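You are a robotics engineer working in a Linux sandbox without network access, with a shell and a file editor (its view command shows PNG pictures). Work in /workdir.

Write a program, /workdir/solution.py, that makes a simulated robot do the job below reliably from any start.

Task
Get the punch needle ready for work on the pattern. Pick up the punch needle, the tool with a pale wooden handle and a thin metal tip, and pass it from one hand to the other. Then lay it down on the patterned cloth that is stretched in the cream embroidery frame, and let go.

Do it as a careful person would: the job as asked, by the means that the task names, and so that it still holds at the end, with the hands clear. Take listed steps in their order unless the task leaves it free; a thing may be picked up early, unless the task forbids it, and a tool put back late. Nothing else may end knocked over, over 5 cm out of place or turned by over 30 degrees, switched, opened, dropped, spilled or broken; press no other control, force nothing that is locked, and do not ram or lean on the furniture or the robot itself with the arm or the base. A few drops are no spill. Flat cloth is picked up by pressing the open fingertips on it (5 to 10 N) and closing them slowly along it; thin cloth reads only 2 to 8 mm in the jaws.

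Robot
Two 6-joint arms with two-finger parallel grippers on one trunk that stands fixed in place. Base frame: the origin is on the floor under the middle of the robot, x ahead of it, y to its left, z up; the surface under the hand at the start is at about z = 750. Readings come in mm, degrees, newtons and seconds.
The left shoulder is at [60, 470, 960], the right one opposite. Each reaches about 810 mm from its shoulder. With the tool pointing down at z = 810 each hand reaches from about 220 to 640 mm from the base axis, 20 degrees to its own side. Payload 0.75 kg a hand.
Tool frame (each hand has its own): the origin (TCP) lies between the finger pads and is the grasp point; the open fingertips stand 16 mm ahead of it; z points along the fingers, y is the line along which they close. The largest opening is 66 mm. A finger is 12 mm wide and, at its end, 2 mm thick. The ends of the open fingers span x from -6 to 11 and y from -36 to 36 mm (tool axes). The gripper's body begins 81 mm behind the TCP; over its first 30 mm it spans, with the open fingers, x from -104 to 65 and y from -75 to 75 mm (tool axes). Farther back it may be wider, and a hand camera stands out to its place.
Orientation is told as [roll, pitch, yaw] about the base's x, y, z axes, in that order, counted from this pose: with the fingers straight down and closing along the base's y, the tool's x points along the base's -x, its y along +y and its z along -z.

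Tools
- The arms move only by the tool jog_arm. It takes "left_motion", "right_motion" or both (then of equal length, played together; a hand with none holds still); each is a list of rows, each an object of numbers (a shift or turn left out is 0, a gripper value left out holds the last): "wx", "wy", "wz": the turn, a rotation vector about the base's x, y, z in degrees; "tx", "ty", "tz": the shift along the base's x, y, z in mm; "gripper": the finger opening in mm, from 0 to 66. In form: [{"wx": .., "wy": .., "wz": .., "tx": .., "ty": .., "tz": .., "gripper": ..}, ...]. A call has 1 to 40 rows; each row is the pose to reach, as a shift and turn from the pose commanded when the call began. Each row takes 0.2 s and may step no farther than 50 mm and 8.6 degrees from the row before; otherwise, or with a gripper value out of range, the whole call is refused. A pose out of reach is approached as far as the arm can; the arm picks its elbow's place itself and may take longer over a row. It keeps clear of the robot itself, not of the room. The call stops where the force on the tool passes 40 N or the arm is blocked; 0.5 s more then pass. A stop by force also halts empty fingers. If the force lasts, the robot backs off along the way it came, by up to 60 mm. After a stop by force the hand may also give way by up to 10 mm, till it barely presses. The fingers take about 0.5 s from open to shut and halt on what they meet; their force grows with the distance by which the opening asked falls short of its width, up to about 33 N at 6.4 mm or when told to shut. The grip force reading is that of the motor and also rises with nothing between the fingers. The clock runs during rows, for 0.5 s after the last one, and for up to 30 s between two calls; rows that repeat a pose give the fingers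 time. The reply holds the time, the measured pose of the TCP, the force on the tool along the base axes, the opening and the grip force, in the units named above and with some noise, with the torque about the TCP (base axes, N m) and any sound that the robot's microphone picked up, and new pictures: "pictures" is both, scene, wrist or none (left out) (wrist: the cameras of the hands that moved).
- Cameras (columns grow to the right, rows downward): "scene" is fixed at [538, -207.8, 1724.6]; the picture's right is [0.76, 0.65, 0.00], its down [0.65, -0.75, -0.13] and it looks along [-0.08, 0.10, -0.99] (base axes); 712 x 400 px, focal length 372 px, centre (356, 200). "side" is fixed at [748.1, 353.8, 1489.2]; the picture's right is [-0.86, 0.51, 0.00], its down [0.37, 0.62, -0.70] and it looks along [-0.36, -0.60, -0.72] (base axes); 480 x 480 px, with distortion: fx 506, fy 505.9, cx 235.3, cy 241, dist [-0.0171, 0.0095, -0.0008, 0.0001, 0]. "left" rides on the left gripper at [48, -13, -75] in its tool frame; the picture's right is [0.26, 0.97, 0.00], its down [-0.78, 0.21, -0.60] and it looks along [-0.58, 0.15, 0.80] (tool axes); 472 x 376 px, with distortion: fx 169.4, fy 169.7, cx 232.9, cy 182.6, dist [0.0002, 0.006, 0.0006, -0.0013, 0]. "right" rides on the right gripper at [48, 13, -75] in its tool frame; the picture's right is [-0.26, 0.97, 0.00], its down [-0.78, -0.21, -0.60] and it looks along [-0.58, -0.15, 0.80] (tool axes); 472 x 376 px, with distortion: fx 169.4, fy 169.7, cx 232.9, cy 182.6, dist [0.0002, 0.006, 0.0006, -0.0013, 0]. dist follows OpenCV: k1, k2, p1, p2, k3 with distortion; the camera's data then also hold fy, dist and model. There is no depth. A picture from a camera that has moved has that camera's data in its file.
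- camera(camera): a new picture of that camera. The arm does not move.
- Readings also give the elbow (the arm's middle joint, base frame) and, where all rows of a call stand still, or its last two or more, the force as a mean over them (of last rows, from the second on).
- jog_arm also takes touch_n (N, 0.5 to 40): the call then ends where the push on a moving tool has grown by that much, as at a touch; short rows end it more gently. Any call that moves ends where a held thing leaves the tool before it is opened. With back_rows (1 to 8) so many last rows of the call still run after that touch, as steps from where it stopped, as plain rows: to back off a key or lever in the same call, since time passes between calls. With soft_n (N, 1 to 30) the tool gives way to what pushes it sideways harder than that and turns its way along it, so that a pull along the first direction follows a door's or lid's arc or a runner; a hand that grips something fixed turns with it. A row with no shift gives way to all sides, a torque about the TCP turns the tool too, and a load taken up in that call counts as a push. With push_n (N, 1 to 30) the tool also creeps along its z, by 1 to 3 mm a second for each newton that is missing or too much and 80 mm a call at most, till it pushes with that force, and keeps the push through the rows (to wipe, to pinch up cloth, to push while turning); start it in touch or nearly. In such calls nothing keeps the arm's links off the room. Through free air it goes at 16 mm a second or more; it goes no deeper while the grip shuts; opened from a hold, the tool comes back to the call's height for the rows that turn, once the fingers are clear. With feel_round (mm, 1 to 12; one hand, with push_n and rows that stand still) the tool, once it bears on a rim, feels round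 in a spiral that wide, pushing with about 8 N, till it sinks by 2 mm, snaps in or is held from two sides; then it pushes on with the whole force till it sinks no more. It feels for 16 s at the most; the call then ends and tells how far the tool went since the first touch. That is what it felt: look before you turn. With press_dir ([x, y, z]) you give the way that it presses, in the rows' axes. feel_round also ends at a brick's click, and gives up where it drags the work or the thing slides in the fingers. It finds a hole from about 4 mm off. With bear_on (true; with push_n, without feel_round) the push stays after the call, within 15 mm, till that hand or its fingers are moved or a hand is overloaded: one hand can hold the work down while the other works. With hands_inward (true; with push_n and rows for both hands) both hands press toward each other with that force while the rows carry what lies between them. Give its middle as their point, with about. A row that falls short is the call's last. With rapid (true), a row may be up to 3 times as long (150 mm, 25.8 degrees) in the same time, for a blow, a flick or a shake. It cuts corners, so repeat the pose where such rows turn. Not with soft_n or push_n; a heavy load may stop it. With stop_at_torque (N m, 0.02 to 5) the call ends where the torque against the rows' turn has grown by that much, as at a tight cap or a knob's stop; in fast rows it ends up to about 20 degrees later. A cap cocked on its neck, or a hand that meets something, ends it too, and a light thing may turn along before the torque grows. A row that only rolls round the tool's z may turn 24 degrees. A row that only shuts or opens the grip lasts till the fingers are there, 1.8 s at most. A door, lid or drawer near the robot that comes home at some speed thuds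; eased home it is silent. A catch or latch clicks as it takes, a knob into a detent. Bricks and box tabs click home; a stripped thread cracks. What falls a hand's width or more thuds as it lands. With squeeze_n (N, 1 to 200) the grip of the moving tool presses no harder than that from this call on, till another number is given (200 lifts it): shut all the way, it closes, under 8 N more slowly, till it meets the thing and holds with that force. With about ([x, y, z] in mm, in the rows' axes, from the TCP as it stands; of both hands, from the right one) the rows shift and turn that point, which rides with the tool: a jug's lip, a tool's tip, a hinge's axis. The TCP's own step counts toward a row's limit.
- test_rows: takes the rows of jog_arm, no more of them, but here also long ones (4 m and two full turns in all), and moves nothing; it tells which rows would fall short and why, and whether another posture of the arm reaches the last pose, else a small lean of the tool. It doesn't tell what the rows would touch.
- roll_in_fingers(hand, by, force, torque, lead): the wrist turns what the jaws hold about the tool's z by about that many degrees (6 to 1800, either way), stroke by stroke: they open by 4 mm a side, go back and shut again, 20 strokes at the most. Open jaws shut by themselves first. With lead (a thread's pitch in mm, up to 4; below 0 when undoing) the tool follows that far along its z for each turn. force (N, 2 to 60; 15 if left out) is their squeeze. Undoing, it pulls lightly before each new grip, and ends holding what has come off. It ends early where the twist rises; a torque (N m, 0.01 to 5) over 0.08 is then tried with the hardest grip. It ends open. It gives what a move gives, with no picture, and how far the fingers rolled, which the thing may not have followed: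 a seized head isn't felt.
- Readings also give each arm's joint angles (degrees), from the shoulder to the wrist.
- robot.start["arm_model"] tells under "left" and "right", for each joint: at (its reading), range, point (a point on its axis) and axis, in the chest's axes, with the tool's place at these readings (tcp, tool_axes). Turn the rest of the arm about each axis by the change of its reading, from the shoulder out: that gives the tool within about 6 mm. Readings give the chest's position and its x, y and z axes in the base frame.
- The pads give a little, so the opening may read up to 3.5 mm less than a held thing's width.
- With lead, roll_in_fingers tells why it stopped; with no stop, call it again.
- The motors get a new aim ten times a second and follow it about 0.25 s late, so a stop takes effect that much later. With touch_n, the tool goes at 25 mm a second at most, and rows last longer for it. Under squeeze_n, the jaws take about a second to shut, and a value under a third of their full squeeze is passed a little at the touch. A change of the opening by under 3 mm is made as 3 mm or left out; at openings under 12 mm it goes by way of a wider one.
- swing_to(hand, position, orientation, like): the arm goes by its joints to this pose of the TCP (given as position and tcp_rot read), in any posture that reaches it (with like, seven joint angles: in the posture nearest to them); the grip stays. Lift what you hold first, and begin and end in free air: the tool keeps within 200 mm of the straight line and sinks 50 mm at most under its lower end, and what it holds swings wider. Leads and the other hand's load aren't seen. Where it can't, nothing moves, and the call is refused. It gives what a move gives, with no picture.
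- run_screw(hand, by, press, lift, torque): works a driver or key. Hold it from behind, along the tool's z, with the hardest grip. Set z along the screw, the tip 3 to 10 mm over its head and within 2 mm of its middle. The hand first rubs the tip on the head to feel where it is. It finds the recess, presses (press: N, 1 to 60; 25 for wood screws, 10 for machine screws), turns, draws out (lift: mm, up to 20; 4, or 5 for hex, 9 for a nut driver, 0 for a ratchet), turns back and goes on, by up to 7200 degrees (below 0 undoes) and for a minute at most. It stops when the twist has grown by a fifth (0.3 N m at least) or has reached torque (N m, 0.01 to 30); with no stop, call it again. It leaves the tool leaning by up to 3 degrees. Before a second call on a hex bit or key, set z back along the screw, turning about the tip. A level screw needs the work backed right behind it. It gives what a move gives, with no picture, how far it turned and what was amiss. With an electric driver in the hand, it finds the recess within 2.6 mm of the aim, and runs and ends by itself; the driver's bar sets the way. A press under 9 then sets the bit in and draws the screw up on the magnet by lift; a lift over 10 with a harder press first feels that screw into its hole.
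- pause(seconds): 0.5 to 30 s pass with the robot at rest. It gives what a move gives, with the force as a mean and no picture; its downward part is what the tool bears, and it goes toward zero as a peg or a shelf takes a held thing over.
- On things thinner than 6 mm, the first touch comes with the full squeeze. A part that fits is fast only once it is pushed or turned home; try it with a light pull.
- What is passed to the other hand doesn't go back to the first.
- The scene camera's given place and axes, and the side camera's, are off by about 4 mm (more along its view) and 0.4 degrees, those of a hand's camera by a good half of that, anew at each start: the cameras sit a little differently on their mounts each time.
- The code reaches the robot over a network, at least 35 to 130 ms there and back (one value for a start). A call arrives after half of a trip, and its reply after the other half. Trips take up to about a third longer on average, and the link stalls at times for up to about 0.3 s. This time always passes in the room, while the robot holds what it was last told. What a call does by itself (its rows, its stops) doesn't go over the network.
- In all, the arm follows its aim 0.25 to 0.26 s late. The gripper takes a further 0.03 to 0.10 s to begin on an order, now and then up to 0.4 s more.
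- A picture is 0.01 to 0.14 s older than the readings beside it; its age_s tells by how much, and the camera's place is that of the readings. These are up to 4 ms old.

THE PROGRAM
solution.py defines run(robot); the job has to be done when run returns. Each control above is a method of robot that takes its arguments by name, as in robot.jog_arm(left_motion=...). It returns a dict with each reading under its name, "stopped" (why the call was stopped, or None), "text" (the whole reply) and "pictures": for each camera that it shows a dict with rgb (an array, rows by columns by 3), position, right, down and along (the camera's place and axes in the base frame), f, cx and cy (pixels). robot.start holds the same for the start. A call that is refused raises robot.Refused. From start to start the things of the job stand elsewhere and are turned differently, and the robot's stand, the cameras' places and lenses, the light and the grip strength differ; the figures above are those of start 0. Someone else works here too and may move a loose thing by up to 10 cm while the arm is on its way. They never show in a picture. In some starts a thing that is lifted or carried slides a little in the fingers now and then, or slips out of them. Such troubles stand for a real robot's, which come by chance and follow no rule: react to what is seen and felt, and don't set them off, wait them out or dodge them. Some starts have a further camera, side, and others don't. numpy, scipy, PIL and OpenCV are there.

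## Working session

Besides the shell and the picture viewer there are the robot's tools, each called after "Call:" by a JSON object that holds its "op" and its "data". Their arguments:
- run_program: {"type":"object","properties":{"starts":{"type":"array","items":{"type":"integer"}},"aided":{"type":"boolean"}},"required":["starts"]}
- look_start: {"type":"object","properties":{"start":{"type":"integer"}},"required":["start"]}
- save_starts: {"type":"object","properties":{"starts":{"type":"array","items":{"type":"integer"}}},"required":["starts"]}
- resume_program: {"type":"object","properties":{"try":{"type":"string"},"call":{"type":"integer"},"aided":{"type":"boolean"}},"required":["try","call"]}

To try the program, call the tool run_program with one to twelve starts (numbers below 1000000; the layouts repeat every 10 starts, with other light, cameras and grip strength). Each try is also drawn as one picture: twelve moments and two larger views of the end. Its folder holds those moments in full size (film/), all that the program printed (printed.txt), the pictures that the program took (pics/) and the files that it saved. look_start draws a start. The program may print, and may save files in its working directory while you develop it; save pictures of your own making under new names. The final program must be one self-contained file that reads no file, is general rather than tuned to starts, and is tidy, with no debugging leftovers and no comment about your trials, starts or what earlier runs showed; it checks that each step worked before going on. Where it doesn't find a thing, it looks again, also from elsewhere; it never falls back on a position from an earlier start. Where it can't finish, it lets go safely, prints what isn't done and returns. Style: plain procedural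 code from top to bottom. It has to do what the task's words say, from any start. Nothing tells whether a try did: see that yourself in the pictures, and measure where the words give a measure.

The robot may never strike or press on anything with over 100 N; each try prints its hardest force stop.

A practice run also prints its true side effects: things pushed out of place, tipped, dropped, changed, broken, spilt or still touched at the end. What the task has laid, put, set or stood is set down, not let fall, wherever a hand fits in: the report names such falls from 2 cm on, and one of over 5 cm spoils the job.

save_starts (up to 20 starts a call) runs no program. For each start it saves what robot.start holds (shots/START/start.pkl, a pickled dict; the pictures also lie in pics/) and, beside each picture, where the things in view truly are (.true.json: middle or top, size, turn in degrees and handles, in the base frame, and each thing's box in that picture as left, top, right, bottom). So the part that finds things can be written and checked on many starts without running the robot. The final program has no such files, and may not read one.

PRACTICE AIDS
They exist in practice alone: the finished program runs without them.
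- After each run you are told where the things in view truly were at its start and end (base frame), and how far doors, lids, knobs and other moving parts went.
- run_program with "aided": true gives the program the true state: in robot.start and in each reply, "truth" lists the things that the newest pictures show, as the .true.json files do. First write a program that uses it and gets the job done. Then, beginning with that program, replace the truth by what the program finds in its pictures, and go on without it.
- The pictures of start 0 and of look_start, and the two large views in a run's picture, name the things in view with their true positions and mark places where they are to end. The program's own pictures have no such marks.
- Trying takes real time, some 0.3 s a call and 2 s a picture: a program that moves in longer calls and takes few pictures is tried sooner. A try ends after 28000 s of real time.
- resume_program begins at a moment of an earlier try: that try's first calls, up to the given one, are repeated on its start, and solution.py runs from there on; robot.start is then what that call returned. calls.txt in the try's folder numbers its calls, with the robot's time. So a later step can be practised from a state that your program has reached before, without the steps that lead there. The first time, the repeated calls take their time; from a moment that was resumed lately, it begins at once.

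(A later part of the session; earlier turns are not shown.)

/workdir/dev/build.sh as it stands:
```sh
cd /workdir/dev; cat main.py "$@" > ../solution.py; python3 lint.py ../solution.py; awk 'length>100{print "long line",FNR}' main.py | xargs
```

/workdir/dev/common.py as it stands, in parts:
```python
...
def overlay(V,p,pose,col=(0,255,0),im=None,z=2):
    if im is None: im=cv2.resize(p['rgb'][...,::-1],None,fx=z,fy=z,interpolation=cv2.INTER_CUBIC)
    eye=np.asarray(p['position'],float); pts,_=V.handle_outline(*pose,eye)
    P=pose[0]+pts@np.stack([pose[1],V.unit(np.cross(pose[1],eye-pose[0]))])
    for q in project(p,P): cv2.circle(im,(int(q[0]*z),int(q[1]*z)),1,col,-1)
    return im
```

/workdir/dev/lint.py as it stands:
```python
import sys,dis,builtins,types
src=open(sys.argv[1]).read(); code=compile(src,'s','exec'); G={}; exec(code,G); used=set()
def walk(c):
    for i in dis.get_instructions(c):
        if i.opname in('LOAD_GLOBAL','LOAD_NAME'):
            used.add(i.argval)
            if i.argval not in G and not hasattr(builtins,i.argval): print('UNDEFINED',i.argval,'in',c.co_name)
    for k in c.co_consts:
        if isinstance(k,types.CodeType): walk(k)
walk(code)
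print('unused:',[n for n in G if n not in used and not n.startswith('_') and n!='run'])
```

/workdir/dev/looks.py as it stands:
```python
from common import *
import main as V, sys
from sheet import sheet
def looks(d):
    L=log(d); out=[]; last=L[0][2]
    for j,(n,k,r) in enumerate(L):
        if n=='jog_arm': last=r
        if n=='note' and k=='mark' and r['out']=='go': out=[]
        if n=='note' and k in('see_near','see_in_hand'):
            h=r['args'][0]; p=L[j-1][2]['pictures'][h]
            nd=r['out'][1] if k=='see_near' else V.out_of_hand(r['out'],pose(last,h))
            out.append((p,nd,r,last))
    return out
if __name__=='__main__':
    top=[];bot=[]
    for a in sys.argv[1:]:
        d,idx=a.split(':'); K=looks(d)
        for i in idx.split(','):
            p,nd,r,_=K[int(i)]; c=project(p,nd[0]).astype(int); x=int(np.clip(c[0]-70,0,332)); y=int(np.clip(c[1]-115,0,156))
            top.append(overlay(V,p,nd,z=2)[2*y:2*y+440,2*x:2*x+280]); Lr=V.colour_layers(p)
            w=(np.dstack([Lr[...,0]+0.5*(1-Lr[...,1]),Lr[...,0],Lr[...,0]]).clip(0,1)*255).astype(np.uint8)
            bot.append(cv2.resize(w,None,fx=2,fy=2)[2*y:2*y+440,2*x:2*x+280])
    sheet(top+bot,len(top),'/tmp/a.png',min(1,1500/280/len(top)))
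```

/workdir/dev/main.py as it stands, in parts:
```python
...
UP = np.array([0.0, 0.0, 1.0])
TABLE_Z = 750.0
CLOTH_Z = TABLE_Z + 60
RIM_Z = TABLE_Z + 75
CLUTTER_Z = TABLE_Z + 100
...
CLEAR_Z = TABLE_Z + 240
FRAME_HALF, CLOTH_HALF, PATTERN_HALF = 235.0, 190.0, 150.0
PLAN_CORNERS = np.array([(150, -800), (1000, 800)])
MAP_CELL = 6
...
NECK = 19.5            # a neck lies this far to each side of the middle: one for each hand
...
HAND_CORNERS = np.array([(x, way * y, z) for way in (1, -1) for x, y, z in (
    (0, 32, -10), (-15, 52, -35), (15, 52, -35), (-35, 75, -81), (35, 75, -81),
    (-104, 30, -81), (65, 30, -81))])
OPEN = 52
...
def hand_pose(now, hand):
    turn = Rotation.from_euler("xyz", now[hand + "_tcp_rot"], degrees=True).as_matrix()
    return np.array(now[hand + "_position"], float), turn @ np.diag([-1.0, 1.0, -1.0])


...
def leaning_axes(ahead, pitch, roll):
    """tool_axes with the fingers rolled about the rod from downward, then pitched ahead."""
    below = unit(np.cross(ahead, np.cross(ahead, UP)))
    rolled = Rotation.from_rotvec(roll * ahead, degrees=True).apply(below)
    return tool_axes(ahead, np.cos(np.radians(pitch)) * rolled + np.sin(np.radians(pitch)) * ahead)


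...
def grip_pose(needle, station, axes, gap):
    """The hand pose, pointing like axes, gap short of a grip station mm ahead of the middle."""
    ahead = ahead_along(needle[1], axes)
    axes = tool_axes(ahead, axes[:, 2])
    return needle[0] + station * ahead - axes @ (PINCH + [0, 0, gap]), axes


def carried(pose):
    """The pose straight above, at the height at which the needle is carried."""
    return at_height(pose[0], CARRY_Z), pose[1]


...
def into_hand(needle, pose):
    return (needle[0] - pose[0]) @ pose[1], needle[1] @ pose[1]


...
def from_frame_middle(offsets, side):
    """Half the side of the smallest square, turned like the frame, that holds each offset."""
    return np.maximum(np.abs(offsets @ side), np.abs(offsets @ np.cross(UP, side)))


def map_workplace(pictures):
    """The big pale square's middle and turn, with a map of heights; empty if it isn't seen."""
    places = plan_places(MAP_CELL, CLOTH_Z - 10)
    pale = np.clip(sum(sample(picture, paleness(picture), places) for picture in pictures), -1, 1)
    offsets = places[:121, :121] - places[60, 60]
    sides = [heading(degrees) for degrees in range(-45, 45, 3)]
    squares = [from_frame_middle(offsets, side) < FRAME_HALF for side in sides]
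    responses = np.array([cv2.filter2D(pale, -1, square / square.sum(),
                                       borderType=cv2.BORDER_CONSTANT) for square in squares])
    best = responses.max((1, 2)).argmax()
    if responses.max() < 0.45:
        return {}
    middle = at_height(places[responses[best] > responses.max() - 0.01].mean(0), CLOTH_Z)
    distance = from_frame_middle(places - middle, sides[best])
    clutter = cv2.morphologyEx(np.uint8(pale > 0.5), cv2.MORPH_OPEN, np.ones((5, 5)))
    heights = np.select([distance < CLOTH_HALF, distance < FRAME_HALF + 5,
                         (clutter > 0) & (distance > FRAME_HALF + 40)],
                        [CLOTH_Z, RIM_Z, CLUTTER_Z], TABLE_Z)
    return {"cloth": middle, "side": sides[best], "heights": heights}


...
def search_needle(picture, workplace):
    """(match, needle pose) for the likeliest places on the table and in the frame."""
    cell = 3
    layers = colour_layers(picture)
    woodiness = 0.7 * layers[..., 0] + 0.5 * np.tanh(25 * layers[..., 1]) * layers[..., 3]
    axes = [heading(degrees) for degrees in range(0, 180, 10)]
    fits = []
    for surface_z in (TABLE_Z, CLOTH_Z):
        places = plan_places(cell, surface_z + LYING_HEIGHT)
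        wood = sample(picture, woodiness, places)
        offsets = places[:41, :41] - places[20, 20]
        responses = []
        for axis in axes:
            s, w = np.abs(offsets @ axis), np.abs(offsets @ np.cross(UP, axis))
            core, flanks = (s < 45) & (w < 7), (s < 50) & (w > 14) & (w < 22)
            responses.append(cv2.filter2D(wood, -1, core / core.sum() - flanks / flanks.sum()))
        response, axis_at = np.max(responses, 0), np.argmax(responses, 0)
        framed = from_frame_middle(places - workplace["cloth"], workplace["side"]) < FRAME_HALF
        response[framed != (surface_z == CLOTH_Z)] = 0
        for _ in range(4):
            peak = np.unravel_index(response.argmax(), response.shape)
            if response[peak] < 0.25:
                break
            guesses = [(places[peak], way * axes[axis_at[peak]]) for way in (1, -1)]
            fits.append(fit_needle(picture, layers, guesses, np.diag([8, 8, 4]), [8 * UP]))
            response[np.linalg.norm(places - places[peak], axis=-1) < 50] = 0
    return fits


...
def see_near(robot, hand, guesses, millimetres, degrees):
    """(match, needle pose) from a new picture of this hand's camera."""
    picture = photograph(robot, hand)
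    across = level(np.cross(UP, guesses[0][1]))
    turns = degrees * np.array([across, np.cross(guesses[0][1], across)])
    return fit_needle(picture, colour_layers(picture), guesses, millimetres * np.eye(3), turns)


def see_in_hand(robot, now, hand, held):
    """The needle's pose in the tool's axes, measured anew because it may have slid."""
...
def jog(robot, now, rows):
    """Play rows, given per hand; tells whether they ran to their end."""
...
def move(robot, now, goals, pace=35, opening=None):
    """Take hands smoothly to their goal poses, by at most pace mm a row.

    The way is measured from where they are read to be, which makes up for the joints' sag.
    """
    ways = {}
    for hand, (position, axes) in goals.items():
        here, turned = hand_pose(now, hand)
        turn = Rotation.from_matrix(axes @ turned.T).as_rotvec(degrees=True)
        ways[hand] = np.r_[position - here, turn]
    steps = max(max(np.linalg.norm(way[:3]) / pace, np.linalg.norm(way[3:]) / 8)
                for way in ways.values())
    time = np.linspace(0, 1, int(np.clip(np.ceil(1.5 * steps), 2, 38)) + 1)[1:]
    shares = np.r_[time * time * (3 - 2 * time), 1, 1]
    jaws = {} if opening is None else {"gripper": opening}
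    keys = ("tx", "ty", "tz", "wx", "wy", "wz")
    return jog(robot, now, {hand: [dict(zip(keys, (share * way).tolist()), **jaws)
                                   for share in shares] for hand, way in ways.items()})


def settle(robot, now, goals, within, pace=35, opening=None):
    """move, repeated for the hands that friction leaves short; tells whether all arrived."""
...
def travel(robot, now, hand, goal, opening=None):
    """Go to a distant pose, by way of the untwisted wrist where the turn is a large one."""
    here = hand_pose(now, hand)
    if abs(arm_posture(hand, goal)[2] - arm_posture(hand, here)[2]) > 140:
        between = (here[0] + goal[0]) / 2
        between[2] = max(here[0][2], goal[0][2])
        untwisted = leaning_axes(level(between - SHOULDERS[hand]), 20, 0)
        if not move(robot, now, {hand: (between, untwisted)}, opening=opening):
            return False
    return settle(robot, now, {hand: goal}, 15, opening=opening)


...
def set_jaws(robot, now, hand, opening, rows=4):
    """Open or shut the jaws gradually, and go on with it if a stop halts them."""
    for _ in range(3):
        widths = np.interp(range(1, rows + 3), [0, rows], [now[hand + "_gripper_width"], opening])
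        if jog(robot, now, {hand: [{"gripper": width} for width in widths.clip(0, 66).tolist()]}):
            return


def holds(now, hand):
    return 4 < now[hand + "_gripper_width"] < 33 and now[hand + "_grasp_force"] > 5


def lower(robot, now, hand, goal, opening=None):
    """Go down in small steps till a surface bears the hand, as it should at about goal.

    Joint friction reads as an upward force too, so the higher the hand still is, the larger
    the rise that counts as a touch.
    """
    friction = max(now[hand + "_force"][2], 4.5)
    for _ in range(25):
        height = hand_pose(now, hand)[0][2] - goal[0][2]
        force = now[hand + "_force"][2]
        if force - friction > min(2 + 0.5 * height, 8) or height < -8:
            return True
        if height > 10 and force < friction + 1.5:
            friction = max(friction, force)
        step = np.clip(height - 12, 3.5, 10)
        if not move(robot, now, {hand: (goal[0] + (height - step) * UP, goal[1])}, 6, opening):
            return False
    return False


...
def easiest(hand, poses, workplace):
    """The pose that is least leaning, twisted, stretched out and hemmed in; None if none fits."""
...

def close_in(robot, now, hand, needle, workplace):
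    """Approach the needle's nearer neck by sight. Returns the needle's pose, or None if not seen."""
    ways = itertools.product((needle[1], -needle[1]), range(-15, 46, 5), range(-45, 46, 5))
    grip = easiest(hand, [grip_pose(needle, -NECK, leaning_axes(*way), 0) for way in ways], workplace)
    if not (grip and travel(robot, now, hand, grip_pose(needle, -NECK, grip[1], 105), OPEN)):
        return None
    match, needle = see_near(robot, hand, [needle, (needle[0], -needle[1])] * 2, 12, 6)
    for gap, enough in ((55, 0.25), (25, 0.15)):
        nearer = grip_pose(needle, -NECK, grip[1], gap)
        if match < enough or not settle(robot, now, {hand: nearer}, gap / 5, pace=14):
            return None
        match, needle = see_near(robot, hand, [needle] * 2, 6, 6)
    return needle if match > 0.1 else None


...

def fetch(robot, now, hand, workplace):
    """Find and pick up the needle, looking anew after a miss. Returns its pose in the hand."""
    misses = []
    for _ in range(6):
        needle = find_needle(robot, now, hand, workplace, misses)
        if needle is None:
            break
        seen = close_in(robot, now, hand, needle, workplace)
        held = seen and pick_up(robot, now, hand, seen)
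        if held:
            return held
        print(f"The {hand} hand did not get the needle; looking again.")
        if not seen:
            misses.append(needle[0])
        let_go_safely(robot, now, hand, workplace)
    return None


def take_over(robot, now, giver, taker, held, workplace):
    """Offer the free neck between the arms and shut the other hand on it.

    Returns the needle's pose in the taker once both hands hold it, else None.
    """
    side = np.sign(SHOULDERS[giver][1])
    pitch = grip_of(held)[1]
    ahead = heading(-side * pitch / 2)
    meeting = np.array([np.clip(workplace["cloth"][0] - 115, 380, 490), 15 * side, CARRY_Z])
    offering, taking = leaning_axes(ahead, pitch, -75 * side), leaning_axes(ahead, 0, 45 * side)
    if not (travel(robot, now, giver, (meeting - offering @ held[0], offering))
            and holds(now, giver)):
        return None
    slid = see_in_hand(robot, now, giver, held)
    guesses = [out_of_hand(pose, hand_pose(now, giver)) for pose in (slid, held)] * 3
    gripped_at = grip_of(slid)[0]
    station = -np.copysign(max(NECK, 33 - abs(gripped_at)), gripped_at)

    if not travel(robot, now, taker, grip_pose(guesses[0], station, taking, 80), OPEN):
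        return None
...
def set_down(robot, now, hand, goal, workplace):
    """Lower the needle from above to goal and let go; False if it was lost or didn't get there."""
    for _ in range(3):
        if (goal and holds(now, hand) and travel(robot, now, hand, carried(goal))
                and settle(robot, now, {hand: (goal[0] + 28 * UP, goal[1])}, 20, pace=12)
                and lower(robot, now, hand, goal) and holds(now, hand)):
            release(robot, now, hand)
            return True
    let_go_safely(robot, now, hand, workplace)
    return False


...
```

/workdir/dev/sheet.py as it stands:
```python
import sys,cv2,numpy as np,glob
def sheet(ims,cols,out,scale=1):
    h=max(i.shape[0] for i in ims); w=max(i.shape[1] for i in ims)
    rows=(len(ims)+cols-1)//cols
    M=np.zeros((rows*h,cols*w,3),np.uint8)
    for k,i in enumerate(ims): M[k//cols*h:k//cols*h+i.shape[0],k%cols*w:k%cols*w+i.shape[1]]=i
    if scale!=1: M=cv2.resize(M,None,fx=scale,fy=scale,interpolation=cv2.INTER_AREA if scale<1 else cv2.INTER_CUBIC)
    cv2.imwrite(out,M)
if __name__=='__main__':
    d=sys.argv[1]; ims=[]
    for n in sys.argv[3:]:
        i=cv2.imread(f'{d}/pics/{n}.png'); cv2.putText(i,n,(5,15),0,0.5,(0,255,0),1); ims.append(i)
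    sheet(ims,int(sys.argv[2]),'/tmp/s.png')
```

```bash
cd /workdir/dev; python3 summ.py 011 | sed 's/^\(start[0-9]* t[0-9]* F[0-9]*\).*<<DROP>>/\1 DROP/; s/The \(left\|right\) hand did not */X/g'
```

```text
start210 t131 F24 DROP S0.91 l0.69 l0.64 l0.54 low(-4,F7,764) H(-19,z0,p24,w16) H(-22,z4,p20,w17) r0.44 r0.48 M(556,-266) H(18,z4,p1,w9) low(-6,F7,819) M(556,-266) S0.72 | l pick_up/ e/move 0.7 XDone: the needle was p
start211 t299 F21 DROP S0.68 S0.60 S0.51 S0.69 S0.50 S0.05 S0.68 S0.13 S0.23 NOPOSE S0.69 S0.15 S0.21 S0.69 S0.57 S0.15 S0.68 S0.13 S0.15 NOPOSE S0.69 S0.13 S0.17 S0.69 S0.57 S0.10 S0.68 S0.12 S0.16 l0.33 l0.25 STOP[fetch/close_in t168.3: : the force on the tool passed its] S0.88 S0.56 S0.50 S0.88 S0.52 S0.38 S0.88 S0.15 S0.15 l0.49 l0.32 STOP[fetch/close_in t218.6: : the force on the tool passed its] S0.90 S0.69 S0.47 S0.91 S0.66 S0.36 S0.91 S0.18 S0.14 NOPOSE S0.90 S0.17 S0.20 S0.91 S0.81 S0.25 S0.90 S0.17 S0.18 | l take_ove e/move 0.6 The needle did not get XXXXXNot done: the needle w
start212 t255 F34 DROP r-0.14 S0.45 S0.21 S0.54 S0.45 S0.21 S0.71 l0.36 l0.30 l0.38 low(FAIL 12,F6,764) S0.52 S0.20 S0.48 S0.54 S0.23 S0.41 S0.56 S0.24 S0.92 l0.65 l0.55 l0.48 low(10,F16,764) STOP[fetch/pick_up/set_jaws t189.7: : the force on the tool passed its] H(-16,z13,p-4,w12) H(-13,z21,p-14,w12) r0.40 r0.48 M(567,-347) H(19,z2,p10,w17) low(-5,F7,820) M(567,-347) S0.33 S0.71 | l take_ove e/move 0 The needle did not get XDone: the needle was p
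start213 t205 F34 DROP M(504,-273) S0.62 S0.21 S0.25 S0.62 S0.23 S0.18 S0.64 S0.20 S0.62 r0.47 r0.34 S0.57 S0.20 S0.45 S0.62 S0.22 S0.10 S0.64 S0.21 S0.62 r0.57 r0.45 r0.36 low(6,F13,761) H(-20,z11,p9,w12) M(504,-273) H(-20,z13,p7,w12) low(-3,F7,821) M(504,-273) S0.71 | r pass_ove thdraw 0 XDone: the needle was p
start214 t111 F25 DROP M(561,-272) H(18,z4,p0,w0) M(561,-272) S0.06 S0.00 S0.06 S0.07 S0.01 S0.06 S0.16 S0.00 S0.29 | r lay_on_p travel 0.35 Not done: the needle w
start215 t132 F25 DROP M(555,-312) S0.73 r0.65 r0.68 r0.65 low(-8,F5,784) H(-16,z1,p26,w17) M(555,-312) H(-16,z-0,p29,w17) low(-4,F15,821) M(555,-311) S0.72 | r pass_ove thdraw 0 Done: the needle was p
start216 t135 F25 DROP M(504,-317) H(22,z5,p-3,w0) M(504,-317) S0.67 r0.60 r0.56 r0.56 low(-9,F3,820) H(-22,z3,p4,w16) M(504,-315) H(-22,z4,p3,w16) low(-7,F5,821) M(504,-317) S0.72 | r lay_on_p travel 0.7 Done: the needle was p
start217 t112 F20 DROP S0.20 S0.13 S0.26 S0.23 S0.13 S0.09 S0.14 S0.13 S0.18 | l take_ove t_jaws 0 The needle did not get Not done: the needle w
start218 t250 F27 DROP r-0.16 S0.30 S0.09 S0.10 S0.29 S0.10 S0.56 S0.30 S0.08 S0.52 l0.33 l0.33 S0.34 S0.31 S0.53 S0.60 S0.30 S0.73 S0.58 S0.32 S0.69 l0.38 l0.39 l0.22 low(2,F8,764) H(-24,z8,p30,w17) H(-25,z12,p39,w17) r0.48 r0.45 M(613,-279) H(17,z6,p3,w12) low(-5,F6,821) M(612,-279) S0.63 | l take_ove e/move 0 The needle did not get XDone: the needle was p
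start219 t150 F22 DROP low(6,F14,816) M(561,-266) S0.78 r0.72 r0.73 r0.75 low(-6,F12,822) H(-21,z1,p0,w10) M(561,-266) H(-20,z1,p0,w10) low(-4,F7,821) M(561,-267) S0.74 | r set_down /lower 0 Done: the needle was p
```

```bash
cd /workdir/dev; python3 show.py 011_start211 | grep -A12 "easiest (" | sed -n 16,50p | cut -c1-150; python3 - <<'E'
from looks import *
ims=[]
for d,idx in (('011_start211',(4,5)),('011_start212',(7,11)),('011_start218',(7,10))):
    K=looks(d)
    for i in idx: ims.append(overlay(V,K[i][0],K[i][1],z=1))
sheet(ims,3,'/tmp/a.png',1.1)
E
```

```text
70 fetch/close_in/travel/settle/move t161.9 L [403 -27 906] F[-8.4 14.4  1.5] w51.9  true [460 -79 764] 16
71 fetch/close_in/see_near left true [460 -79 764] 16
       see_near 0.33 [465.4 -88.9 762.6] yaw 14 pitch 4
72 fetch/close_in/settle/move t166.2 L [424 -68 811] F[-10.7  16.9   6.5] w51.9  true [460 -79 764] 16
73 fetch/close_in/see_near left true [460 -79 764] 16
       see_near 0.25 [467.2 -85.2 763.8] yaw 16 pitch 1
74 fetch/close_in/settle/move t168.3 L [434 -83 808] F[ 4.1 -7.9 -0.5] w51.9  true [460 -79 764] 16 STOP stopped in row 5 (left hand): the force on th
75 fetch/let_go_safely/release/set_jaws t170.4 L [435 -82 809] F[ 6.1 -8.6  1.2] w51.9  true [460 -79 764] 16
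76 fetch/let_go_safely/release/withdraw/settle/move t173.2 L [389 -31 885] F[ 10.1 -15.9  -5.8] w51.9  true [460 -79 764] 16
77 fetch/find_needle scene true [460 -79 764] 16
       search_needle 0.88 [461.  -83.2 765.1] yaw 15 pitch 0
78 fetch/find_needle side true [460 -79 764] 16
--
       easiest (array([450., -76., 825.]), array([ 47., -43., -77.]))
90 fetch/close_in/travel/settle/move t212.4 L [400 -26 904] F[-8.6 14.9  1.7] w51.9  true [460 -79 764] 16
91 fetch/close_in/see_near left true [460 -79 764] 16
       see_near 0.49 [461.  -87.9 766.5] yaw 15 pitch 4
92 fetch/close_in/settle/move t216.7 L [415 -66 810] F[-7.7 14.7  5.3] w51.9  true [460 -79 764] 16
93 fetch/close_in/see_near left true [460 -79 764] 16
       see_near 0.32 [466.  -86.9 762.2] yaw 14 pitch 4
94 fetch/close_in/settle/move t218.6 L [428 -82 804] F[ 10.2 -16.4  -3.3] w52.2  true [460 -79 764] 16 STOP stopped in row 5 (left hand): the force on
95 fetch/let_go_safely/release/set_jaws t220.8 L [428 -82 804] F[  6.  -10.   -1.6] w51.9  true [460 -79 764] 16
96 fetch/let_go_safely/release/withdraw/settle/move t223.6 L [376 -34 880] F[  9.8 -16.5  -5.1] w51.9  true [460 -79 764] 16
97 fetch/find_needle scene true [460 -79 764] 16
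       search_needle 0.90 [461.1 -83.4 766.5] yaw 15 pitch 0
98 fetch/find_needle side true [460 -79 764] 16
```

View /tmp/a.png

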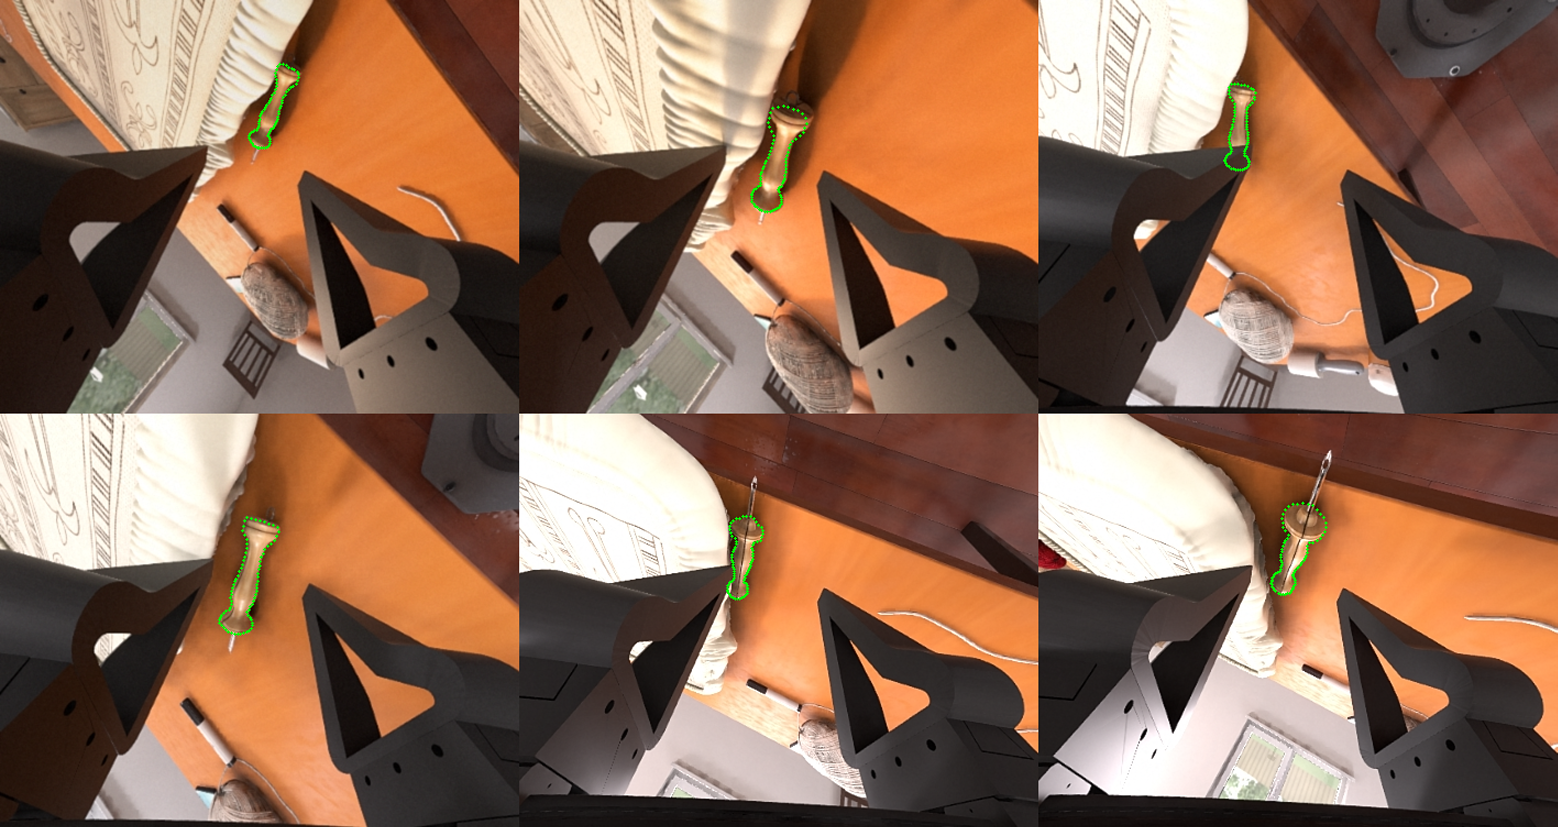

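```bash
cd /workdir/dev; cp main.py main_v3.py; python3 - <<'E'
s=open('main.py').read()
def rep(a,b):
    global s
    assert s.count(a)==1,(s.count(a),a)
    s=s.replace(a,b)
rep('''FRAME_HALF, CLOTH_HALF, PATTERN_HALF = 235.0, 190.0, 150.0
''','''PATTERN_HALF, CLOTH_HALF, RIM_HALF, FRILL_HALF = 150.0, 185.0, 208.0, 240.0
''')
rep('''side) < FRAME_HALF for side in sides]''','''side) < FRILL_HALF - 3 for side in sides]''')
rep('''    heights = np.select([distance < CLOTH_HALF, distance < FRAME_HALF + 5,
                         (clutter > 0) & (distance > FRAME_HALF + 40)],
                        [CLOTH_Z, RIM_Z, CLUTTER_Z], TABLE_Z)
''','''    frill_z = np.interp(distance, [RIM_HALF, FRILL_HALF + 5], [RIM_Z, TABLE_Z + 20], right=TABLE_Z)
    heights = np.select([distance < CLOTH_HALF, (clutter > 0) & (distance > FRILL_HALF + 35)],
                        [CLOTH_Z, CLUTTER_Z], frill_z)
''')
rep('''workplace["side"]) < FRAME_HALF
''','''workplace["side"]) < RIM_HALF
''')
rep('''    (0, 32, -10), (-15, 52, -35), (15, 52, -35), (-35, 75, -81), (35, 75, -81),
    (-104, 30, -81), (65, 30, -81))])''','''    (0, 30, -10), (-15, 48, -35), (15, 48, -35), (-35, 75, -81), (35, 75, -81),
    (-104, 30, -81), (65, 30, -81))])''')
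rep('''    The way is measured from where they are read to be, which makes up for the joints' sag.
    """
    ways = {}''','''    The way is measured from where they are read to be, which makes up for the joints' sag.
    Tells whether they went all of it and still hold what they held.
    """
    laden = [hand for hand in goals if holds(now, hand)]
    ways = {}''')
rep('''    return jog(robot, now, {hand: [dict(zip(keys, (share * way).tolist()), **jaws)
                                   for share in shares] for hand, way in ways.items()})
''','''    rows = {hand: [dict(zip(keys, (share * way).tolist()), **jaws) for share in shares]
            for hand, way in ways.items()}
    return jog(robot, now, rows) and all(holds(now, hand) for hand in laden)
''')
a=s.index('def close_in'); b=s.index('def fetch')
s=s[:a]+'''def beside_frame(needle, workplace):
    return RIM_HALF < from_frame_middle(needle[0] - workplace["cloth"], workplace["side"]) < FRILL_HALF + 45


def close_in(robot, now, hand, needle, workplace):
    """Approach the needle's nearer neck by sight. Returns the needle's pose, or None if not seen."""
    for _ in range(3):
        ways = itertools.product((needle[1], -needle[1]), range(-15, 41, 5), range(-45, 46, 5))
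        grip = easiest(hand, [grip_pose(needle, -NECK, leaning_axes(*way), 0) for way in ways], workplace)
        if not (grip and travel(robot, now, hand, grip_pose(needle, -NECK, grip[1], 105), OPEN)):
            return None
        expected = needle
        match, needle = see_near(robot, hand, [needle, (needle[0], -needle[1])] * 2, 12, 6)
        if match < 0.25:
            return None
        if np.linalg.norm(needle[0] - expected[0]) < 30 and abs(needle[1] @ expected[1]) > 0.96:
            break
    for gap, opening in ((55, 32),) if beside_frame(needle, workplace) else ((55, OPEN), (25, OPEN)):
        if not settle(robot, now, {hand: grip_pose(needle, -NECK, grip[1], gap)}, gap / 5, 14, opening):
            return None
        match, needle = see_near(robot, hand, [needle] * 2, 6, 6)
        if match < 0.12:
            return None
    return needle


def pick_up(robot, now, hand, needle, workplace):
    """Grip the needle that lies just under the hand and lift it. Returns its pose in the hand."""
    goal = grip_pose(needle, -NECK, hand_pose(now, hand)[1], 3)
    if not lower(robot, now, hand, goal, goal[1][:, 2], 29 if beside_frame(needle, workplace) else 38):
        return None
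    pose = hand_pose(now, hand)
    if np.linalg.norm(pose[0] - goal[0]) > 15:
        return None
    set_jaws(robot, now, hand, 0)
    for _ in range(2):
        if holds(now, hand) and settle(robot, now, {hand: carried(pose)}, 25, pace=20):
            return see_in_hand(robot, now, hand, into_hand(needle, pose))
    return None


'''+s[b:]
rep('pick_up(robot, now, hand, seen)','pick_up(robot, now, hand, seen, workplace)')
rep('''def lower(robot, now, hand, goal, opening=None):
    """Go down in small steps till a surface bears the hand, as it should at about goal.
''','''def lower(robot, now, hand, goal, slant=UP, opening=None):
    """Go down along slant in small steps till something bears the hand, as it should at goal.
''')
rep('''        if not move(robot, now, {hand: (goal[0] + (height - step) * UP, goal[1])}, 6, opening):
''','''        position = goal[0] + (height - step) * (slant / slant[2] if height > step else UP)
        if not move(robot, now, {hand: (position, goal[1])}, 6, opening):
''')
rep('- 115, 380, 490), 15 * side','- 115, 440, 485), 15 * side')
rep('''    if not (travel(robot, now, giver, (meeting - offering @ held[0], offering))
            and holds(now, giver)):''','''    if not travel(robot, now, giver, (meeting - offering @ held[0], offering)):''')
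rep('''    here = hand_pose(now, hand)
    if abs(''','''    here = hand_pose(now, hand)
    pace = 22 if holds(now, hand) else 35
    if abs(''')
rep('{hand: (between, untwisted)}, opening=opening)','{hand: (between, untwisted)}, pace, opening)')
rep('{hand: goal}, 15, opening=opening)','{hand: goal}, 15, pace, opening)')
rep('''and lower(robot, now, hand, goal) and holds(now, hand)):''','''and lower(robot, now, hand, goal)):''')
open('main.py','w').write(s)
E
sh build.sh recorder.py; for d in 211 212 218; do python3 show.py 011_start$d | awk '/DROP/{f=1} f&&/find_needle/{print prev; exit} /^[0-9]/{prev=$0}' | cut -c1-170; done; sed -n '1,3p;22,27p' ../runs/011_start211/calls.txt | cut -c1-120
```

```text
unused: []
long line 516 long line 520 long line 523 long line 532 long line 533 long line 544 long line 620 long line 636 long line 683 long line 694
28 pass_over/set_down/let_go_safely/release/withdraw/settle/move t49.0 L [390 124 888] F[  9.3  -7.1 -10.1] w42.0  true [460 -79 764] 16
37 pass_over/set_down/let_go_safely/release/withdraw/settle/move t65.6 L [422 122 892] F[12.  -7.7 -9.3] w42.0  true [435 -72 764] 30
35 pass_over/set_down/let_go_safely/release/withdraw/settle/move t65.3 L [452 122 926] F[13.3 -8.2 -7.6] w42.0  true [467 -41 764] 177
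1 0.1 s camera
2 0.1 s camera
3 2.1 s jog_arm
22 36.6 s jog_arm
23 38.4 s jog_arm
24 40.0 s jog_arm
25 42.1 s jog_arm
26 43.5 s jog_arm
27 46.3 s jog_armTraceback (most recent call last):
  File "/workdir/dev/show.py", line 24, in <module>
    print(s)
    ~~~~~^^^
BrokenPipeError: [Errno 32] Broken pipe
```

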